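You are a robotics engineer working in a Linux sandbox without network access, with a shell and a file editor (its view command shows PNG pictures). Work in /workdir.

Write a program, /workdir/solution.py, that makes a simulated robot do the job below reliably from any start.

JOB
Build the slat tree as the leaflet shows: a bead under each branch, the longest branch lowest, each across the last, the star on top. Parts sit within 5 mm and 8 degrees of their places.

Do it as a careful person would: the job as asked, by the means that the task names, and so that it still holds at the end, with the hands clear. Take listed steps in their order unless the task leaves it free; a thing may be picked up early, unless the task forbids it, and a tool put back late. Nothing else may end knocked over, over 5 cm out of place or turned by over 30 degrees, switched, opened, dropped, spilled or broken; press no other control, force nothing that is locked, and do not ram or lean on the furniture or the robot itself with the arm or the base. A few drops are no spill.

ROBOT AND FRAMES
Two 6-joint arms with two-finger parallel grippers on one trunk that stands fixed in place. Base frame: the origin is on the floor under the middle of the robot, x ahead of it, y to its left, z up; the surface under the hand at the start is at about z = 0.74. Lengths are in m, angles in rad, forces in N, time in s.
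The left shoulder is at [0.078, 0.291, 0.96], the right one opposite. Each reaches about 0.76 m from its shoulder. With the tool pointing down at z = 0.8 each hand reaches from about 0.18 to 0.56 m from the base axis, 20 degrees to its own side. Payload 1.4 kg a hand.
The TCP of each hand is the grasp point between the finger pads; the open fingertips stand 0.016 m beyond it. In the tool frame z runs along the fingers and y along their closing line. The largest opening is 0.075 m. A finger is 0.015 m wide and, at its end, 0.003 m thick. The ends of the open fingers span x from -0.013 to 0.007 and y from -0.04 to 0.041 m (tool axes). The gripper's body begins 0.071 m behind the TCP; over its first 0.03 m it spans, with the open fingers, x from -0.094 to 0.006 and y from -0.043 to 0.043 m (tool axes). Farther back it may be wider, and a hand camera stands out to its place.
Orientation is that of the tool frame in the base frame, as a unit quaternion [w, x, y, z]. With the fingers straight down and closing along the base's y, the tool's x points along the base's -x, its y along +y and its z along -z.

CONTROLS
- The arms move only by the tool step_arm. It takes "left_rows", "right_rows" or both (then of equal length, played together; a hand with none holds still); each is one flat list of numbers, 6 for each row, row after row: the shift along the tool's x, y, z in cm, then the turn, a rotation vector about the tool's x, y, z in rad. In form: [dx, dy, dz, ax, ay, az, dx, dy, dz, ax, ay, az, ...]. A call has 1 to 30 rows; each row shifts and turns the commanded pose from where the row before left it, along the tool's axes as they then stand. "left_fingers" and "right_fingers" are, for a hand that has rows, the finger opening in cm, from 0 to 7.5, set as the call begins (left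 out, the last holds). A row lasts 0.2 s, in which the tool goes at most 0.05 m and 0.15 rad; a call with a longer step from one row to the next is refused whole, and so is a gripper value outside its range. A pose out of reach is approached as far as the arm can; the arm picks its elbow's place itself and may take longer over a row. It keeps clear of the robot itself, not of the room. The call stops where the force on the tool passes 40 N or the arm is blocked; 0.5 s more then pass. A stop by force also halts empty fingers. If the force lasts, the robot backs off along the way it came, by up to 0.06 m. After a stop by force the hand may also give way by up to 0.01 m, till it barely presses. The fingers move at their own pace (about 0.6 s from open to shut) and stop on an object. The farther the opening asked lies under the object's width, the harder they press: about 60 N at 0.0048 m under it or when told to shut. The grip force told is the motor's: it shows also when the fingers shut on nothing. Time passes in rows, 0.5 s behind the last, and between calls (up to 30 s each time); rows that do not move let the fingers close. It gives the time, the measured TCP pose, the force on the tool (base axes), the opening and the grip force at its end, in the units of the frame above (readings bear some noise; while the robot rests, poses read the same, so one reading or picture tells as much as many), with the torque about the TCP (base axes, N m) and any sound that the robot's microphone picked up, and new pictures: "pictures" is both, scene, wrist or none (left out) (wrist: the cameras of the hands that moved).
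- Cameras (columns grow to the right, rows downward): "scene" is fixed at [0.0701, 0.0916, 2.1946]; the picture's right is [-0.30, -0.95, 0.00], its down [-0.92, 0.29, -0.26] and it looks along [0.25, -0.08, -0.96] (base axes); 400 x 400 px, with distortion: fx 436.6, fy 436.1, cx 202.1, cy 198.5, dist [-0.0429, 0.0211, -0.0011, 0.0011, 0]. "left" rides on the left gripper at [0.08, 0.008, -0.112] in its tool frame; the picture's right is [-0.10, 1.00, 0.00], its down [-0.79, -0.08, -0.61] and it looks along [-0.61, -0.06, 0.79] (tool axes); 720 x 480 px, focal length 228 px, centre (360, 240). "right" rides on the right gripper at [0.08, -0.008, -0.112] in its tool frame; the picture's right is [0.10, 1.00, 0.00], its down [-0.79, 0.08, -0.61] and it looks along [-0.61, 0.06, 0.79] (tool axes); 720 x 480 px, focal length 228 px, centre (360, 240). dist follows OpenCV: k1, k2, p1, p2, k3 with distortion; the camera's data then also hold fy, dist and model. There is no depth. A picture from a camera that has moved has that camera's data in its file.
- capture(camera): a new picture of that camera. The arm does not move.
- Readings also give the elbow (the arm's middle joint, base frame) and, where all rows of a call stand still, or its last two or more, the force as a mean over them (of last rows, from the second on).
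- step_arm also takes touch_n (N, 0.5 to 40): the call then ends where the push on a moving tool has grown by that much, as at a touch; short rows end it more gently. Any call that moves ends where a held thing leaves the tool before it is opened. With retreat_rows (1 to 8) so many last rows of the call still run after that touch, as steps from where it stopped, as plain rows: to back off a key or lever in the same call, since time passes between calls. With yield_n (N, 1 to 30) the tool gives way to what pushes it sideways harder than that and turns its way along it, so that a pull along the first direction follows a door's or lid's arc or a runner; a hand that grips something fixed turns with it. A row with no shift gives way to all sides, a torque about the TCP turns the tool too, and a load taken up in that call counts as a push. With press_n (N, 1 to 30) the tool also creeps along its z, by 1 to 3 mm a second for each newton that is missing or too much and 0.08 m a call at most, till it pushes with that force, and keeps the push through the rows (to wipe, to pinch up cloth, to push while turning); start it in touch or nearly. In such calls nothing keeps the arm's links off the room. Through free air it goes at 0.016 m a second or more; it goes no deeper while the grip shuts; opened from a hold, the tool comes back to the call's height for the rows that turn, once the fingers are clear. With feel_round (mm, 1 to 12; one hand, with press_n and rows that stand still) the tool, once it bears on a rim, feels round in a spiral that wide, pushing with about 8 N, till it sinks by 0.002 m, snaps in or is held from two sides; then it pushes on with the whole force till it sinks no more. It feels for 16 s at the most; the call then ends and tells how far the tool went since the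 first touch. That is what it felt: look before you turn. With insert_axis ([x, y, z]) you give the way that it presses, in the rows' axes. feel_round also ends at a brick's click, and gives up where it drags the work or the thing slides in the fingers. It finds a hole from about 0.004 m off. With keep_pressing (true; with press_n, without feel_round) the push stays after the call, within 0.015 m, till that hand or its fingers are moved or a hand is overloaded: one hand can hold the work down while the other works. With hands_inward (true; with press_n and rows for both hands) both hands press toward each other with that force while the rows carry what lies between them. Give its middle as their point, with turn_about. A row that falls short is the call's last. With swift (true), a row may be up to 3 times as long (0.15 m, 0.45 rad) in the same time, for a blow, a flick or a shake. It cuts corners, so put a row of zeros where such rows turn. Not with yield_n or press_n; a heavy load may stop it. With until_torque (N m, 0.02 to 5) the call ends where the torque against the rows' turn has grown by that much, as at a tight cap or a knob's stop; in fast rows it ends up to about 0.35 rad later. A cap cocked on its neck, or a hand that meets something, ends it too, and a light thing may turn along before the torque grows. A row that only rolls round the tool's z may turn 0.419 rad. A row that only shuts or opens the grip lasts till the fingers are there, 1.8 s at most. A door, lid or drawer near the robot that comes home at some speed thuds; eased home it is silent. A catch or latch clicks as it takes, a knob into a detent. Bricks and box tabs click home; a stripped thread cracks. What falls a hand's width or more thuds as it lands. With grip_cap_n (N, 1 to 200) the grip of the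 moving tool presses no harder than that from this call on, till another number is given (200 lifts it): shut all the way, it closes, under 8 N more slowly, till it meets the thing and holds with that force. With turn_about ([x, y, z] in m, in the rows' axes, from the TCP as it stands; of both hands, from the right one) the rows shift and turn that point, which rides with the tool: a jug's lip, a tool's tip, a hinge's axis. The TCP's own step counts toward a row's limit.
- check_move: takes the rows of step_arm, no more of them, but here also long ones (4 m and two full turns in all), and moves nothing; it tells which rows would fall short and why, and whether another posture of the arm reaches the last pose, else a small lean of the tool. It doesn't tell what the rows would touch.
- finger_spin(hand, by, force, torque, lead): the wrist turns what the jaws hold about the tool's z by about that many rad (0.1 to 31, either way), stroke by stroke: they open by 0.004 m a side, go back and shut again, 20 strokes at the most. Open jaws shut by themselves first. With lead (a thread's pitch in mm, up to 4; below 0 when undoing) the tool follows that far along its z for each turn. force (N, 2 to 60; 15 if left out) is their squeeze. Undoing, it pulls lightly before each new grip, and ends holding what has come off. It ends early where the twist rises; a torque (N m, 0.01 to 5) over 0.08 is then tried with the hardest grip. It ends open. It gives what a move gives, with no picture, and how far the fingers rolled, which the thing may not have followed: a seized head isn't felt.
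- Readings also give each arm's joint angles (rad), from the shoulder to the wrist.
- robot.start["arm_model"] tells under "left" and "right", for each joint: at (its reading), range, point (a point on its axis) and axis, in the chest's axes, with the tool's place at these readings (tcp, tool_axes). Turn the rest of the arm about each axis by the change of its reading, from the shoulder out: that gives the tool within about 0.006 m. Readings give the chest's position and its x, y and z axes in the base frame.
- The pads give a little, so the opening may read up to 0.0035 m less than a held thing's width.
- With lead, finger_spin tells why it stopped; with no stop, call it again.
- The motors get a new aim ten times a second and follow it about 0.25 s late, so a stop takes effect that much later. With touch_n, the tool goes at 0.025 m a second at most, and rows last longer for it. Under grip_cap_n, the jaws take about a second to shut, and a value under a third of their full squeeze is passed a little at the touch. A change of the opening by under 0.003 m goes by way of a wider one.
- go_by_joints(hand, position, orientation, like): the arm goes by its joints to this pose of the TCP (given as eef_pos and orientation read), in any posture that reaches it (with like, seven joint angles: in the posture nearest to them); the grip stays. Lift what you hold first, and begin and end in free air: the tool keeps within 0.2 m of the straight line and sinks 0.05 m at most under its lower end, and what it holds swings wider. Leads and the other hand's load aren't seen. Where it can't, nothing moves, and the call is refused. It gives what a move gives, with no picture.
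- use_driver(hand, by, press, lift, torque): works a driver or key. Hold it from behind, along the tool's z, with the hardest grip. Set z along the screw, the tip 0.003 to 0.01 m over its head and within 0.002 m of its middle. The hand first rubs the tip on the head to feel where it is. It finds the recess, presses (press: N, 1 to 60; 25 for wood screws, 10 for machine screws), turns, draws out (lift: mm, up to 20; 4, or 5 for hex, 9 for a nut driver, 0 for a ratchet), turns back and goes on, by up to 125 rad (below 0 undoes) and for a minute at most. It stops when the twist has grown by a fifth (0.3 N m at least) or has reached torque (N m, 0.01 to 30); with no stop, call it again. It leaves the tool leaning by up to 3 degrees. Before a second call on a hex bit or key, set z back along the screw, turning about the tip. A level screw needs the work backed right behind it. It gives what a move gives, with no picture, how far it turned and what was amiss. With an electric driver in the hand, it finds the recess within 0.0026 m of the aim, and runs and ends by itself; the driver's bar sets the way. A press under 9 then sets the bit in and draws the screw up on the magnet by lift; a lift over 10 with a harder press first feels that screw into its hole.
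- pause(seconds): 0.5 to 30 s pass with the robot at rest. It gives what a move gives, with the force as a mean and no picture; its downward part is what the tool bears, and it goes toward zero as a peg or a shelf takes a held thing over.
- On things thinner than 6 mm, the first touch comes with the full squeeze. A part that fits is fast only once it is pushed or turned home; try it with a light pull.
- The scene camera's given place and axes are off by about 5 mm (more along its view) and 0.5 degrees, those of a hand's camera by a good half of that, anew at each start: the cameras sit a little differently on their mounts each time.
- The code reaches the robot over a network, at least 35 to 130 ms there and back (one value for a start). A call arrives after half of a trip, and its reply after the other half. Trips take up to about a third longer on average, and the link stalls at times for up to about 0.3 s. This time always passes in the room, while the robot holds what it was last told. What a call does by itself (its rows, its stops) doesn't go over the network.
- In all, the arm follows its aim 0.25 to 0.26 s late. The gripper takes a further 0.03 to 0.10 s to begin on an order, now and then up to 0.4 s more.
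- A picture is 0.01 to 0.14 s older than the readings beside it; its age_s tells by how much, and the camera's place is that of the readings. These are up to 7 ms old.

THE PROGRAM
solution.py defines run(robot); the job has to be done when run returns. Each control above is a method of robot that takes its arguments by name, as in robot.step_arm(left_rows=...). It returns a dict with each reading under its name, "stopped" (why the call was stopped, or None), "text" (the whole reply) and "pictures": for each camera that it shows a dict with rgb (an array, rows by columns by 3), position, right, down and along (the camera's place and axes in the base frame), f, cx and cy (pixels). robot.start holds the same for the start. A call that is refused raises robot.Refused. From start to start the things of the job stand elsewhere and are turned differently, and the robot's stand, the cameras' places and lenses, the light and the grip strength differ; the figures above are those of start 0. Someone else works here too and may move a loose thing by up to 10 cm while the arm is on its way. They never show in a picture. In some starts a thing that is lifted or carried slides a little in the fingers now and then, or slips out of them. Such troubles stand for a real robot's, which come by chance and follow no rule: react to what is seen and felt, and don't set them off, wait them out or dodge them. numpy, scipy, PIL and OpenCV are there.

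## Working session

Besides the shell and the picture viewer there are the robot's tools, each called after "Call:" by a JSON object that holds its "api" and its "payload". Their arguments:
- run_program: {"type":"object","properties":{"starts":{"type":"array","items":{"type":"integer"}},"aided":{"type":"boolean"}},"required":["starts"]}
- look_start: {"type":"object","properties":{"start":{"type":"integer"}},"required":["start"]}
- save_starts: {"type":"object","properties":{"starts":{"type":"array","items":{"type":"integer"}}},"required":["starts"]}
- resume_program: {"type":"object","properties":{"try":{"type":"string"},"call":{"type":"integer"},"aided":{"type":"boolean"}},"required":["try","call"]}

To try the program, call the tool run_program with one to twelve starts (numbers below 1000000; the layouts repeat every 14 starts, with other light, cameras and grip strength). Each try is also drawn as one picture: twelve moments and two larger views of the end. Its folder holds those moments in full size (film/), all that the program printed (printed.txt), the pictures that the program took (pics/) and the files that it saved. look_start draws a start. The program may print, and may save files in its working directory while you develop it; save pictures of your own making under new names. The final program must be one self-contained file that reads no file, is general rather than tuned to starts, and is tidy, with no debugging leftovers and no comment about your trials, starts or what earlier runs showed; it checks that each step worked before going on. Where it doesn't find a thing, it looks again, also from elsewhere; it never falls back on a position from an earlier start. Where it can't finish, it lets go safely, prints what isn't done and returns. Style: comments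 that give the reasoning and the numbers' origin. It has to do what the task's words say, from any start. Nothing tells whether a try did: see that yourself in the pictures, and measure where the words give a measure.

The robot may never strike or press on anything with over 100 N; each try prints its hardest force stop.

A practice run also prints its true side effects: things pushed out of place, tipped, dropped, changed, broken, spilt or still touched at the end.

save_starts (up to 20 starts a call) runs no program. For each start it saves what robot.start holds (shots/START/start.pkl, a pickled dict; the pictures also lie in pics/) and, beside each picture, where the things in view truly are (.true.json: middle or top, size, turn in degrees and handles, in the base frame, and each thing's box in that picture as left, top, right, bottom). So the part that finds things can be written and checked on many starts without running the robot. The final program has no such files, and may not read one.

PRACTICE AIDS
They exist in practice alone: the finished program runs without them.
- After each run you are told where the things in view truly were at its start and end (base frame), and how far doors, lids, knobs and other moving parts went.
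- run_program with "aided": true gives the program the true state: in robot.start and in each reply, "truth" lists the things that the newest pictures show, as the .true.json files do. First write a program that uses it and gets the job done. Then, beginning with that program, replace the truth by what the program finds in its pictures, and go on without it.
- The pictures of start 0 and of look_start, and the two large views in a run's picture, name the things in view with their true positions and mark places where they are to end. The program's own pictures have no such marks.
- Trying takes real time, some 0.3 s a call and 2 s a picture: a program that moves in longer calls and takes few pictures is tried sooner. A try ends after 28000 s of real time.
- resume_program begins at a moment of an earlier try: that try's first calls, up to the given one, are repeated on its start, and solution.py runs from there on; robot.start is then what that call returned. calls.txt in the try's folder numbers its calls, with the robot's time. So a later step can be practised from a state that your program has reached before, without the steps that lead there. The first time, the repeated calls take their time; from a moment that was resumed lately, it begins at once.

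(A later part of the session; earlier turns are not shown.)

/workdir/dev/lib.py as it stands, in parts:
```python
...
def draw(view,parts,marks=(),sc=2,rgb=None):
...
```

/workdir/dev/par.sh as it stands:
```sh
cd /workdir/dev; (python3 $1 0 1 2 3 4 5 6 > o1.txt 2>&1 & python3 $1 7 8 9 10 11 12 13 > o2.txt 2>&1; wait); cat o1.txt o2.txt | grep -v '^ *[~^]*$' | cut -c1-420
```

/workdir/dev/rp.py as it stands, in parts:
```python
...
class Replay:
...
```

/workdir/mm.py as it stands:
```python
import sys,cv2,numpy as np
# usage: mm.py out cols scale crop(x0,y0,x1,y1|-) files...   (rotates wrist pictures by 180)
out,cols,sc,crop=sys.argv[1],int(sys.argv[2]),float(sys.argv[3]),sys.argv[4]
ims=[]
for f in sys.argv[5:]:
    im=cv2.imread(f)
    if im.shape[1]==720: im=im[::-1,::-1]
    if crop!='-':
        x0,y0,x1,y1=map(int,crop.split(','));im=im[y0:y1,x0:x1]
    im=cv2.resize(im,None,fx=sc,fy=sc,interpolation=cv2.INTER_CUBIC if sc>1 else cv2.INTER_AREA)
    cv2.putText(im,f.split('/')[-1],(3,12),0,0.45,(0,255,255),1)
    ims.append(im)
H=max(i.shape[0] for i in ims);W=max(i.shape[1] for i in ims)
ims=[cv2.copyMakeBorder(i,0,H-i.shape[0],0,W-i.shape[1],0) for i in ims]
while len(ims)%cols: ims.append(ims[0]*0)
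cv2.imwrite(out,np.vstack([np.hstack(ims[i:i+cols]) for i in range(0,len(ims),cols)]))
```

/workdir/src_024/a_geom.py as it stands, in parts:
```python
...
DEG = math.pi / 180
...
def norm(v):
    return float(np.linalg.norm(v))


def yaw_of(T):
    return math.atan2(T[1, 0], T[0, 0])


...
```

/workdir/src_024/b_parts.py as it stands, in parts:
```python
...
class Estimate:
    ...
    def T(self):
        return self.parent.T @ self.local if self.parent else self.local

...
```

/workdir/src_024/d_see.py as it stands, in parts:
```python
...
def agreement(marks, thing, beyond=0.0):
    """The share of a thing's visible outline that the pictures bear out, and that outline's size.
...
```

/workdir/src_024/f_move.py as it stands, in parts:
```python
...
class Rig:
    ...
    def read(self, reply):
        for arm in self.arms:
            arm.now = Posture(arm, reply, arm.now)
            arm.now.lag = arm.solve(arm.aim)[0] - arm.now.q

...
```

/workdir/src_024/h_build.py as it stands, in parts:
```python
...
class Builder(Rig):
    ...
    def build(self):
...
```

```bash
cd /workdir/dev; cat > h5.py <<'E'
from rp import *
import lib
for f in sorted(glob.glob('/workdir/src_024/*.py')): exec(compile(open(f).read(),f,'exec'),lib.__dict__)
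R=Replay('/workdir/runs/024_start39',77);B=lib.Builder(R);lib.LOG=lambda *a:0
ims=[]
def SHOW(tag,views,parts,marks):
    t=B.tree[0];print(R.i,tag,t.T[:3,3],yaw_of(t.T)/DEG,[(v.arm.name,v.eye) for v in views])
    if R.i in(53,63):ims.append(np.hstack([draw(v,[t],marks,1) for v in views]))
lib.SHOW=SHOW
try:B.build()
except Stop:pass
cv2.imwrite('/workdir/v1.png',np.vstack(ims))
E
python3 h5.py
```

```text
26 stand [ 0.387 -0.181  0.758] 167.21020889879492 [('right', array([ 0.37 , -0.27 ,  0.894]))]
29 stand [ 0.386 -0.183  0.758] -100.29652976010125 [('right', array([ 0.4  , -0.264,  0.956]))]
31 stand [ 0.386 -0.186  0.758] -26.05681432067328 [('right', array([ 0.321, -0.237,  0.956]))]
35 before [ 0.386 -0.186  0.758] -16.192959096597264 [('right', array([ 0.355, -0.36 ,  0.927]))]
39 held [ 0.386 -0.186  0.758] -16.192959096597264 [('right', array([ 0.353, -0.359,  0.928]))]
43 tree [ 0.386 -0.186  0.758] -16.19296152184638 [('right', array([ 0.25 , -0.156,  0.868])), ('left', array([ 0.496, -0.   ,  0.857]))]
44 tree [ 0.489 -0.213  0.758] -16.192967659245152 [('right', array([ 0.25 , -0.156,  0.868])), ('left', array([ 0.496, -0.001,  0.857]))]
48 tree [ 0.454 -0.197  0.758] -16.47947780894888 [('left', array([0.347, 0.039, 1.046]))]
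Trying again: the stand is no longer where it was
49 held [ 0.454 -0.197  0.758] -16.47947780894888 [('right', array([ 0.197, -0.43 ,  1.065]))]
53 tree [ 0.453 -0.194  0.758] -16.479486693859613 [('right', array([ 0.316, -0.167,  0.866])), ('left', array([0.501, 0.064, 0.867]))]
55 tree [ 0.453 -0.195  0.758] -16.479489206369728 [('right', array([ 0.316, -0.164,  0.854])), ('left', array([0.501, 0.064, 0.867]))]
57 tree [ 0.453 -0.195  0.758] -16.479489089090265 [('right', array([ 0.316, -0.165,  0.854])), ('left', array([0.502, 0.064, 0.867]))]
59 tree [ 0.453 -0.196  0.758] -16.47947577983049 [('right', array([ 0.319, -0.164,  0.854])), ('left', array([0.502, 0.064, 0.867]))]
61 tree [ 0.46  -0.196  0.758] -16.479470796136283 [('right', array([ 0.324, -0.164,  0.838])), ('left', array([0.502, 0.064, 0.866]))]
63 tree [ 0.468 -0.198  0.758] -16.479419730091493 [('right', array([ 0.34 , -0.162,  0.825])), ('left', array([0.502, 0.064, 0.867]))]
Trying again: the trunk did not go on
65 held [ 0.468 -0.198  0.758] -16.479419730091493 [('right', array([ 0.336, -0.167,  0.864]))]
68 tree [ 0.476 -0.195  0.758] -16.479423447068797 [('right', array([ 0.336, -0.167,  0.865])), ('left', array([0.515, 0.063, 0.868]))]
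70 tree [ 0.476 -0.197  0.758] -16.479418417793866 [('right', array([ 0.344, -0.165,  0.852])), ('left', array([0.515, 0.063, 0.868]))]
72 tree [ 0.476 -0.196  0.758] -16.47942138210266 [('right', array([ 0.342, -0.167,  0.852])), ('left', array([0.516, 0.063, 0.868]))]
74 tree [ 0.476 -0.196  0.758] -16.479414736367143 [('right', array([ 0.343, -0.166,  0.834])), ('left', array([0.516, 0.063, 0.868]))]
76 tree [ 0.477 -0.197  0.758] -16.47935942887315 [('right', array([ 0.345, -0.166,  0.815])), ('left', array([0.515, 0.063, 0.868]))]
```

View /workdir/v1.png

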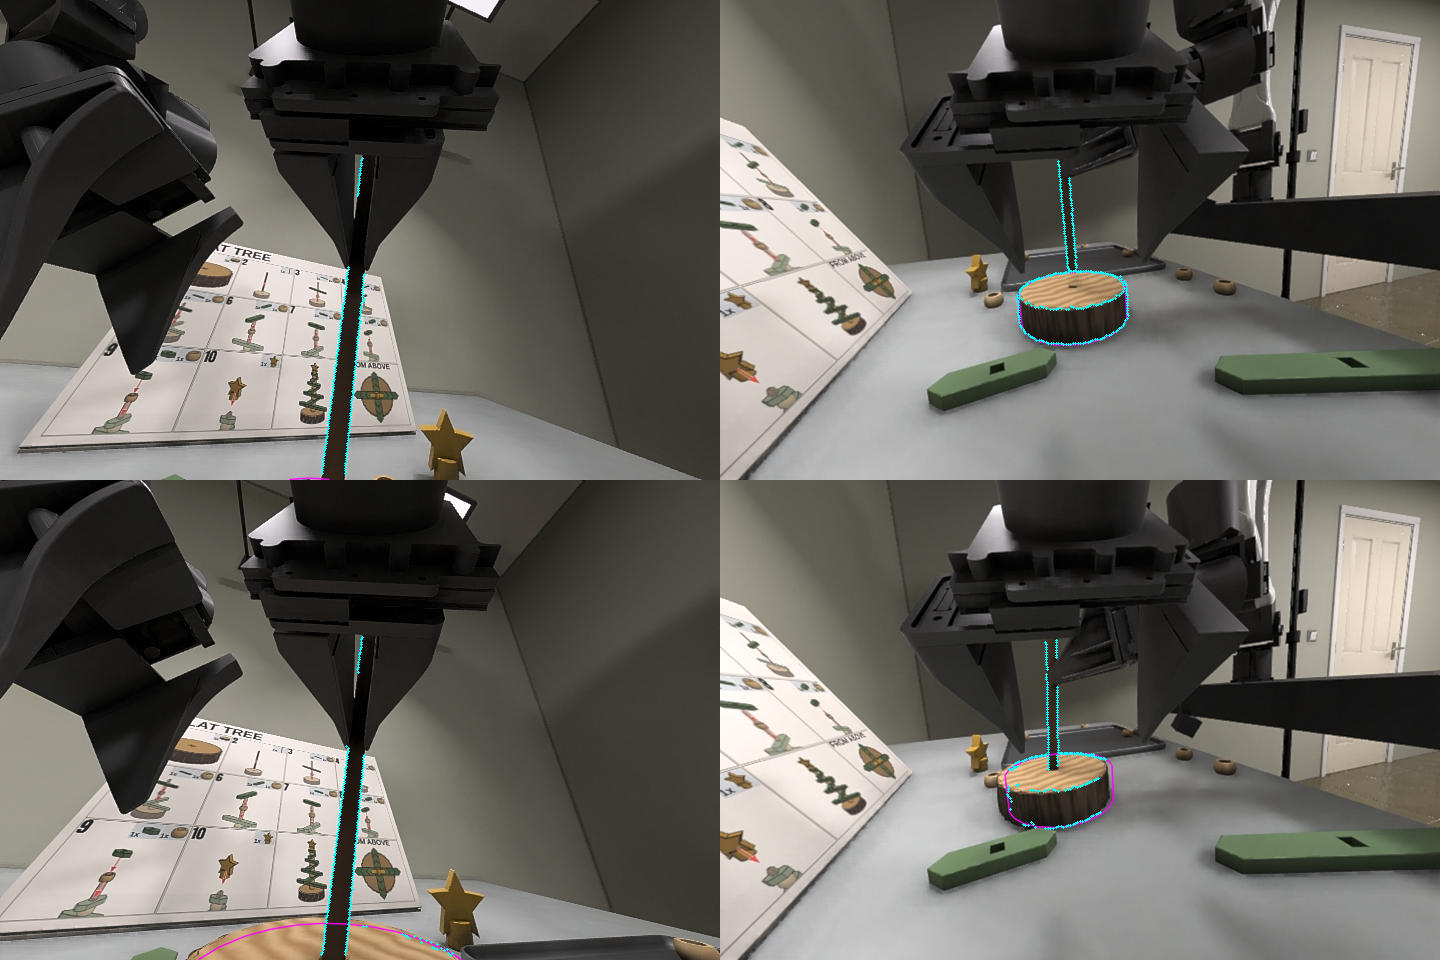

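```bash
cd /workdir/dev; cat > h6.py <<'E'
from rp import *
import lib,pickle,copy
for f in sorted(glob.glob('/workdir/src_024/*.py')): exec(compile(open(f).read(),f,'exec'),lib.__dict__)
_b=lib.borne_out
for s in map(int,sys.argv[1:]):
    s+=28
    if s>39:continue
    R=Replay(f'/workdir/runs/024_start{s}',95);B=lib.Builder(R);lib.SHOW=lambda *a:0;lib.LOG=lambda *a:0
    def b(marks,part):
        if part.shape is lib.TRUNK:
            f=max((norm(point) for m in marks if m.thing is part for point in m.sought), default=0)
            print(s,R.i,sys._getframe(1).f_code.co_name,'%.3f'%f,*['%.2f/%d'%lib.agreement(marks,part,f-d) for d in(.011,.004,.003,.002)])
        return _b(marks,part)
    lib.borne_out=b
    try:B.build()
    except Stop:pass
E
bash par.sh h6.py | grep -v Trying | sort -k3,3
```

```text
28 24 best_turn 0.119 0.89/232 0.88/134 0.87/104 0.86/83
29 24 best_turn 0.119 0.90/245 0.87/143 0.87/115 0.86/96
30 24 best_turn 0.119 0.83/205 0.82/116 0.82/90 0.80/73
31 24 best_turn 0.119 0.85/226 0.81/128 0.81/99 0.80/85
32 24 best_turn 0.119 0.92/221 0.89/124 0.88/96 0.88/79
33 24 best_turn 0.119 0.91/235 0.88/138 0.86/111 0.85/92
34 24 best_turn 0.119 0.92/208 0.91/118 0.91/94 0.91/74
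35 24 best_turn 0.119 0.89/215 0.88/127 0.86/100 0.84/82
36 24 best_turn 0.119 0.88/238 0.85/134 0.83/104 0.84/92
37 24 best_turn 0.119 0.89/220 0.85/122 0.85/101 0.83/84
38 24 best_turn 0.119 0.90/243 0.89/144 0.87/105 0.86/94
39 24 best_turn 0.119 0.91/207 0.90/118 0.90/88 0.88/72
28 33 see_loose 0.119 0.94/30 0.96/15 0.98/7 0.97/6
29 34 see_loose 0.119 0.94/22 0.99/12 0.99/8 0.99/6
30 35 see_loose 0.119 0.87/18 0.88/10 0.83/6 0.87/5
31 33 see_loose 0.119 0.70/19 0.39/9 0.34/8 0.19/6
32 33 see_loose 0.119 0.90/31 0.88/15 0.97/8 0.97/7
33 33 see_loose 0.115 0.73/10 0.70/8 0.68/7 0.68/7
33 50 see_loose 0.119 0.99/12 1.00/6 1.00/5 1.00/4
34 33 see_loose 0.119 0.84/19 0.82/11 0.97/6 0.98/5
35 33 see_loose 0.119 0.95/32 0.94/16 0.98/7 0.99/5
36 33 see_loose 0.119 0.92/14 0.97/6 0.99/3 0.99/3
37 34 see_loose 0.117 0.81/29 0.80/14 0.80/11 0.81/9
38 33 see_loose 0.115 0.90/50 0.94/30 0.94/28 0.92/23
38 48 see_loose 0.119 0.82/26 0.92/12 0.93/8 0.96/6
39 35 see_loose 0.119 0.92/24 0.83/8 0.98/4 0.98/3
28 58 see_top 0.119 0.98/11 0.97/7 0.96/3 0.96/3
29 53 see_top 0.110 0.98/6 1.00/2 1.00/1 1.00/1
30 56 see_top 0.119 0.96/16 0.97/7 0.96/6 0.95/5
31 92 see_top 0.119 0.91/11 0.86/7 0.76/4 0.72/3
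32 55 see_top 0.119 0.75/11 0.63/7 0.53/4 0.53/4
33 71 see_top 0.095 0.84/18 0.97/5 0.95/3 0.95/3
34 58 see_top 0.119 0.88/12 0.88/6 0.86/5 0.82/3
35 52 see_top 0.119 0.96/12 0.94/7 0.93/4 0.90/3
36 65 see_top 0.119 0.84/10 0.85/7 0.89/3 0.89/3
37 58 see_top 0.119 0.94/24 0.94/13 0.91/9 0.89/7
38 70 see_top 0.116 0.97/15 0.96/5 0.96/5 1.00/3
39 79 see_top 0.119 0.91/12 0.84/7 0.65/3 0.65/3
```

```bash
cd /workdir/runs; python3 ../mm.py /workdir/v1.png 3 1 - 024_start31/show_0346_held.jpg 024_start31/show_0355_held.jpg 024_start33/show_0391_held.jpg 024_start38/show_0415_held.jpg 024_start29/show_0147_held.jpg 024_start29/show_0530_held.jpg; grep -E "^\[3(4[3-9]|5|6)" 024_start31/log.txt | cut -c1-140
```

```text
[35 21s] width 0.0088 0.01
[343 53s] settle [-0.42 -0.06  0.84] [-0.2 -0.6  3.2]
[344 53s] width 0.024 0.027
[346 53s] held bead 0.04/42
[346 53s] in hand 27 [ 1.25 -0.1  -6.61] [ -1.53 -10.25   1.65]
[346 53s] mount bead 0.2773
[352 54s] tree stand 0.97/21 | trunk 0.94/181 | bead 0.50/67
[352 54s] off 0.02 [-0.83  0.04 -1.66] [-0.99 -0.53  0.08] [-6.2 -5.3 -4.4]
[354 54s] tree stand 0.84/22 | trunk 0.94/178 | bead 0.48/68
[355 54s] held bead 0.86/34
[355 54s] in hand 3 [0.81 0.32 2.05] [ 1.11 10.89 -0.91]
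[356 54s] tree stand 0.81/20 | trunk 0.93/176 | bead 0.87/47
[356 54s] off 0.007 [-1.94 -2.46 -2.49] [-9.72  6.33 -0.54] [5.1 4.2 2.7]
[358 54s] tree stand 0.00/0 | trunk 0.94/207 | bead 0.91/47
[358 54s] off 0.007 [-0.45  0.67  0.12] [ 0.03  0.71 -0.26] [5.3 4.9 1.2]
[360 54s] tree stand 0.00/0 | trunk 0.91/176 | bead 0.94/47
[360 54s] off -0.012 [-0.28  0.61  4.22] [ 0.7   0.23 -0.17] [-0.1  0.   3. ]
[362 54s] down 0.0593 [-0.85 -0.    2.26] [-0.3 -0.5  3.2] 0.0244
[363 54s] down 0.0337 [-0.44 -0.1   1.82] [ 0.5 -0.4  2.8] 0.0244
[364 55s] down 0.008 [ 0.08 -0.03  2.28] [-0.8  0.4  3.9] 0.0244
[367 55s] tree stand 0.84/47 | trunk 0.95/158
[367 55s] take 92 mm branch left 47.0 0.9522
```

View /workdir/v1.png

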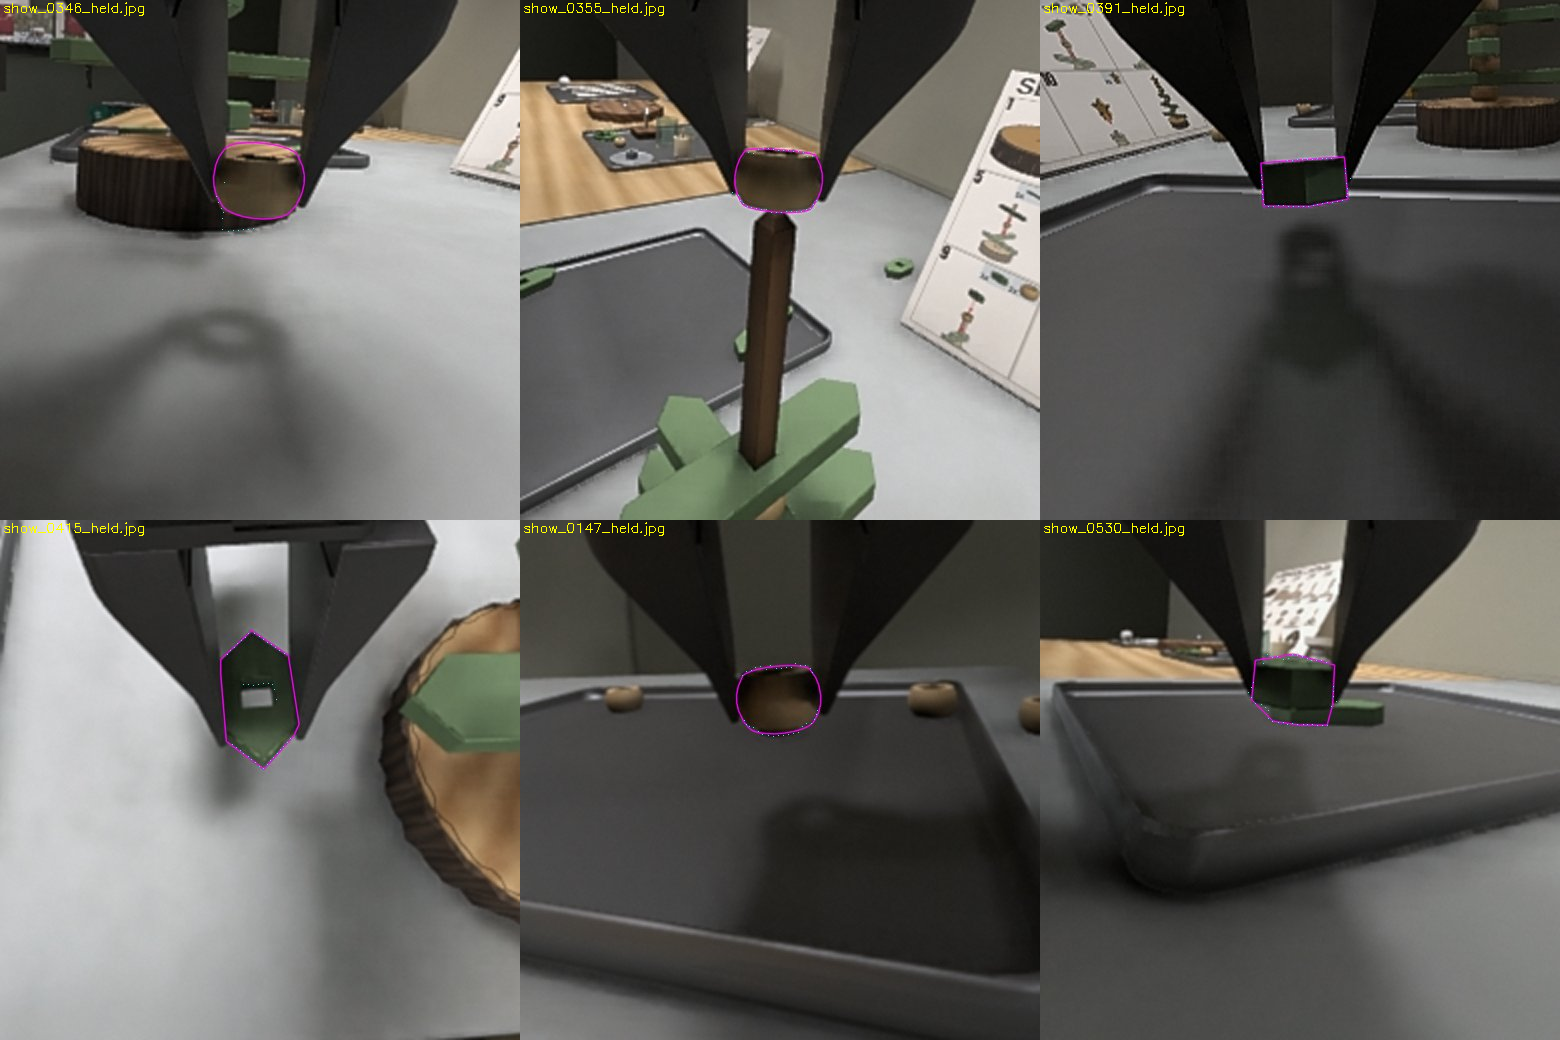

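```bash
cd /workdir/runs; grep -B60 -A16 "114 mm branch did not" 024_start28/log.txt | grep -E "off|MISH|mount|down" | tail -40 | cut -c1-140; cd ../dev; cat s2.py; python3 s2.py 024
```

```text
[243 51s] off 0.007 [ 0.18  0.99 -0.57] [ 0.58 -0.2   0.46] [-3.7 -3.9 -3.9]
[245 51s] off -0.012 [-0.09 -0.15 -1.89] [0.18 0.52 0.13] [1.4 0.4 2.1]
[246 51s] down 0.0937 [-0.91 -0.25 -1.22] [ 1.6 -0.4  2.8] 0.0228
[247 51s] down 0.0625 [-0.5  -0.06 -1.28] [-4.2 -5.3  0.3] 0.0228
[248 51s] down 0.0312 [-0.12 -0.6   1.51] [ 0.9 -0.2  3.2] 0.0228
[249 51s] down 0.0 [ 0.22 -0.18 -0.06] [-0.4  0.4  4.5] 0.0228
[260 52s] mount bead 0.1615
[265 52s] off 0.02 [-4.18  4.8   3.6 ] [-0.32  0.22  0.48] [-6.   4.3 -2.9]
[267 52s] off 0.007 [-0.83  1.86  1.31] [0.32 0.31 0.7 ] [-0.5  1.3  2.8]
[269 52s] off 0.007 [-1.21  1.29 -0.13] [0.71 0.55 0.3 ] [-3.8  2.3 -0.3]
[271 52s] off 0.007 [ 0.31 -0.29  0.49] [-0.97  0.05  0.1 ] [ 5.  -3.1  2.3]
[273 53s] off -0.012 [-0.41  0.23 -0.19] [ 0.12 -0.75  0.12] [ 1.1 -0.7  2.2]
[275 53s] down 0.0847 [-0.69  0.19  0.48] [-0.3 -1.   3.3] 0.0258
[276 53s] down 0.0565 [-0.49  0.93 -0.1 ] [-1.2 -1.6  3.2] 0.0258
[277 53s] down 0.0282 [-0.06  1.13  0.03] [-0.1  0.1  2.3] 0.0258
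[278 53s] down 0.0 [ 2.88 -1.99  5.49] [0.6 1.2 3.7] 0.0258
[293 54s] mount 114 mm branch 0.4889
[297 54s] off 0.02 [-4.17  1.5   1.62] [ 0.28  0.   -0.06] [-9.1  1.1 -4.6]
[299 54s] off 0.007 [-2.18  1.07 -3.56] [0.02 1.71 0.27] [ 1.5  0.1 -1.1]
[301 54s] off 0.007 [-1.13  0.39  0.95] [0.46 0.35 0.25] [7.8 0.3 1.7]
[303 55s] off -0.012 [-3.01  1.58 11.4 ] [-4.24 -3.53 -1.06] [ 8.5 -2.   5.7]
[304 55s] MISHAP the 114 mm branch did not go on
[305 55s] mount 114 mm branch 0.7186
[308 55s] off 0.02 [ 3.47 -4.41  0.47] [ 1.61  0.06 -1.95] [ 7.1 -0.4  1.9]
[310 55s] off 0.007 [-1.06  0.36  1.43] [0.13 0.57 0.69] [ 3.3 -0.8 -1.3]
[312 55s] off -0.012 [-2.07  2.74 11.46] [-4.21 -2.54 -1.13] [ 8.4 -1.4  5.6]
[313 55s] MISHAP the 114 mm branch did not go on
[314 55s] mount 114 mm branch 0.5615
[317 55s] off 0.02 [ 0.75 -6.3   3.66] [ 1.81 -1.96 -1.58] [-7.1  0.5 -3.7]
[319 56s] off 0.007 [-0.61  1.02 -0.25] [0.18 1.01 0.58] [10.3 -2.7  3.1]
[321 56s] off -0.012 [-2.62  2.39 11.25] [-4.34 -3.56 -1.35] [ 7.4 -0.7  5.2]
[322 56s] MISHAP the 114 mm branch did not go on
[323 56s] mount 114 mm branch 0.7965
[326 56s] off 0.02 [ 2.84 -7.1  -0.09] [ 2.07  0.69 -1.45] [12.8 -2.   5.2]
[328 56s] off 0.007 [-0.9   2.15  0.62] [ 0.13 -0.18  0.18] [10.3 -1.2  2.6]
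[330 56s] off 0.007 [-0.21  2.29  1.62] [-0.06 -0.81  0.81] [-0.9  1.   1. ]
[332 57s] off 0.007 [-2.11  0.56  0.17] [0.28 0.43 0.21] [-10.8   2.1  -2.4]
[334 57s] off 0.007 [-1.05 -0.35 -1.35] [0.19 0.26 0.02] [-2.9  0.6  0.1]
[336 57s] off -0.012 [ 0.15 -0.29 -1.63] [ 0.11 -0.32 -0.47] [ 8.4 -2.4  1.6]
[337 57s] down 0.0647 [-0.24  0.09 -0.7 ] [10.6 -1.5  1.4] 0.0228
import re,glob,sys,numpy as np
np.set_printoptions(precision=2,suppress=True,linewidth=190)
for d in sorted(glob.glob(f'../runs/{sys.argv[1]}_*')):
    S=[];G=[];prev=''
    for l in open(d+'/log.txt'):
        m=re.search(r'\] off (\S+) \[(.*?)\]',l)
        if m:
            if m[1]=='0.02':S.append([])
            if float(m[1])>0:S[-1].append(np.array(m[2].split(),float))
        m=re.search(r'\] settle \[(.*?)\]',l)
        if m:
            if 'settle' not in prev:G.append([])
            G[-1].append(np.array(m[1].split(),float))
        prev=l
    if len(S)<2:continue
    r=lambda X:np.sqrt(np.mean(np.square(X),0))
    P=np.array([np.r_[s[0][:2],s[1][:2]] for s in S if len(s)>1]);Q=np.array([np.r_[a[:2],b[:2]] for s in S for a,b in zip(s[1:],s[2:])]).reshape(-1,4)
    print(d[8:],len(S),'tries',np.mean([len(s)-1 for s in S]).round(1),'arr',r([s[0] for s in S]),'1st',r([s[1] for s in S if len(s)>1]),'last',r([s[-1] for s in S]),'reg',((P[:,:2]*P[:,2:]).sum()/(P[:,:2]**2).sum()).round(2),((Q[:,:2]*Q[:,2:]).sum()/(Q[:,:2]**2).sum()).round(2),'| settle',np.mean([len(g) for g in G]).round(1),r([g[0] for g in G]),r([g[-1] for g in G]))
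024_start28 19 tries 2.5 arr [2.83 3.43 2.24] 1st [1.5  1.09 2.09] last [0.73 0.82 1.73] reg 0.13 -0.05 | settle 2.2 [1.97 1.1  1.4 ] [0.73 0.75 0.77]
024_start29 11 tries 1.9 arr [2.1  2.21 2.36] 1st [0.89 1.12 1.5 ] last [1.15 1.74 1.83] reg 0.08 0.2 | settle 2.2 [1.77 0.97 1.92] [0.88 0.55 0.84]
024_start30 16 tries 1.9 arr [1.3  2.68 1.35] 1st [1.45 1.13 2.42] last [0.46 0.58 1.79] reg 0.16 -0.17 | settle 2.5 [1.59 1.15 1.36] [0.77 0.87 0.82]
024_start31 18 tries 2.1 arr [1.26 1.76 3.27] 1st [1.24 1.69 2.19] last [0.58 0.59 0.85] reg 0.27 -0.11 | settle 2.2 [1.56 1.35 1.13] [0.86 0.64 0.86]
024_start32 16 tries 2.4 arr [2.03 2.95 1.52] 1st [1.71 1.63 1.79] last [0.72 0.49 1.22] reg 0.46 0.03 | settle 2.1 [1.29 1.47 1.03] [0.56 0.82 0.69]
024_start33 16 tries 1.5 arr [1.96 1.12 1.23] 1st [1.32 0.96 1.1 ] last [0.6  0.6  0.68] reg 0.43 0.25 | settle 2.5 [1.07 0.84 2.31] [0.83 0.64 0.72]
024_start34 16 tries 1.9 arr [1.97 2.75 1.36] 1st [0.83 1.07 2.19] last [0.65 0.72 1.75] reg 0.13 -0.01 | settle 1.3 [0.85 0.78 0.99] [0.72 0.67 0.78]
024_start35 16 tries 1.8 arr [1.19 1.82 2.12] 1st [1.49 1.43 2.05] last [0.69 0.62 1.93] reg 0.12 -0.04 | settle 2.0 [0.87 1.36 0.86] [0.76 0.83 0.63]
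024_start36 13 tries 1.9 arr [2.64 2.03 1.83] 1st [1.13 1.12 2.77] last [0.51 0.56 2.21] reg 0.22 -0.07 | settle 2.6 [1.99 1.06 1.24] [0.83 0.82 0.77]
024_start37 16 tries 2.2 arr [2.54 2.44 1.7 ] 1st [1.79 0.72 1.55] last [0.66 0.61 2.21] reg 0.27 -0.05 | settle 2.4 [2.16 1.01 2.18] [0.75 0.62 0.84]
024_start38 16 tries 1.5 arr [1.83 2.99 1.4 ] 1st [0.85 0.71 1.65] last [0.55 0.7  1.57] reg 0.12 -0.01 | settle 1.2 [0.98 0.6  0.57] [0.82 0.59 0.55]
024_start39 17 tries 2.4 arr [2.79 2.91 1.75] 1st [1.14 1.89 1.89] last [0.63 0.57 1.32] reg 0.2 0.18 | settle 1.9 [0.84 0.93 1.22] [0.57 0.63 0.76]
```

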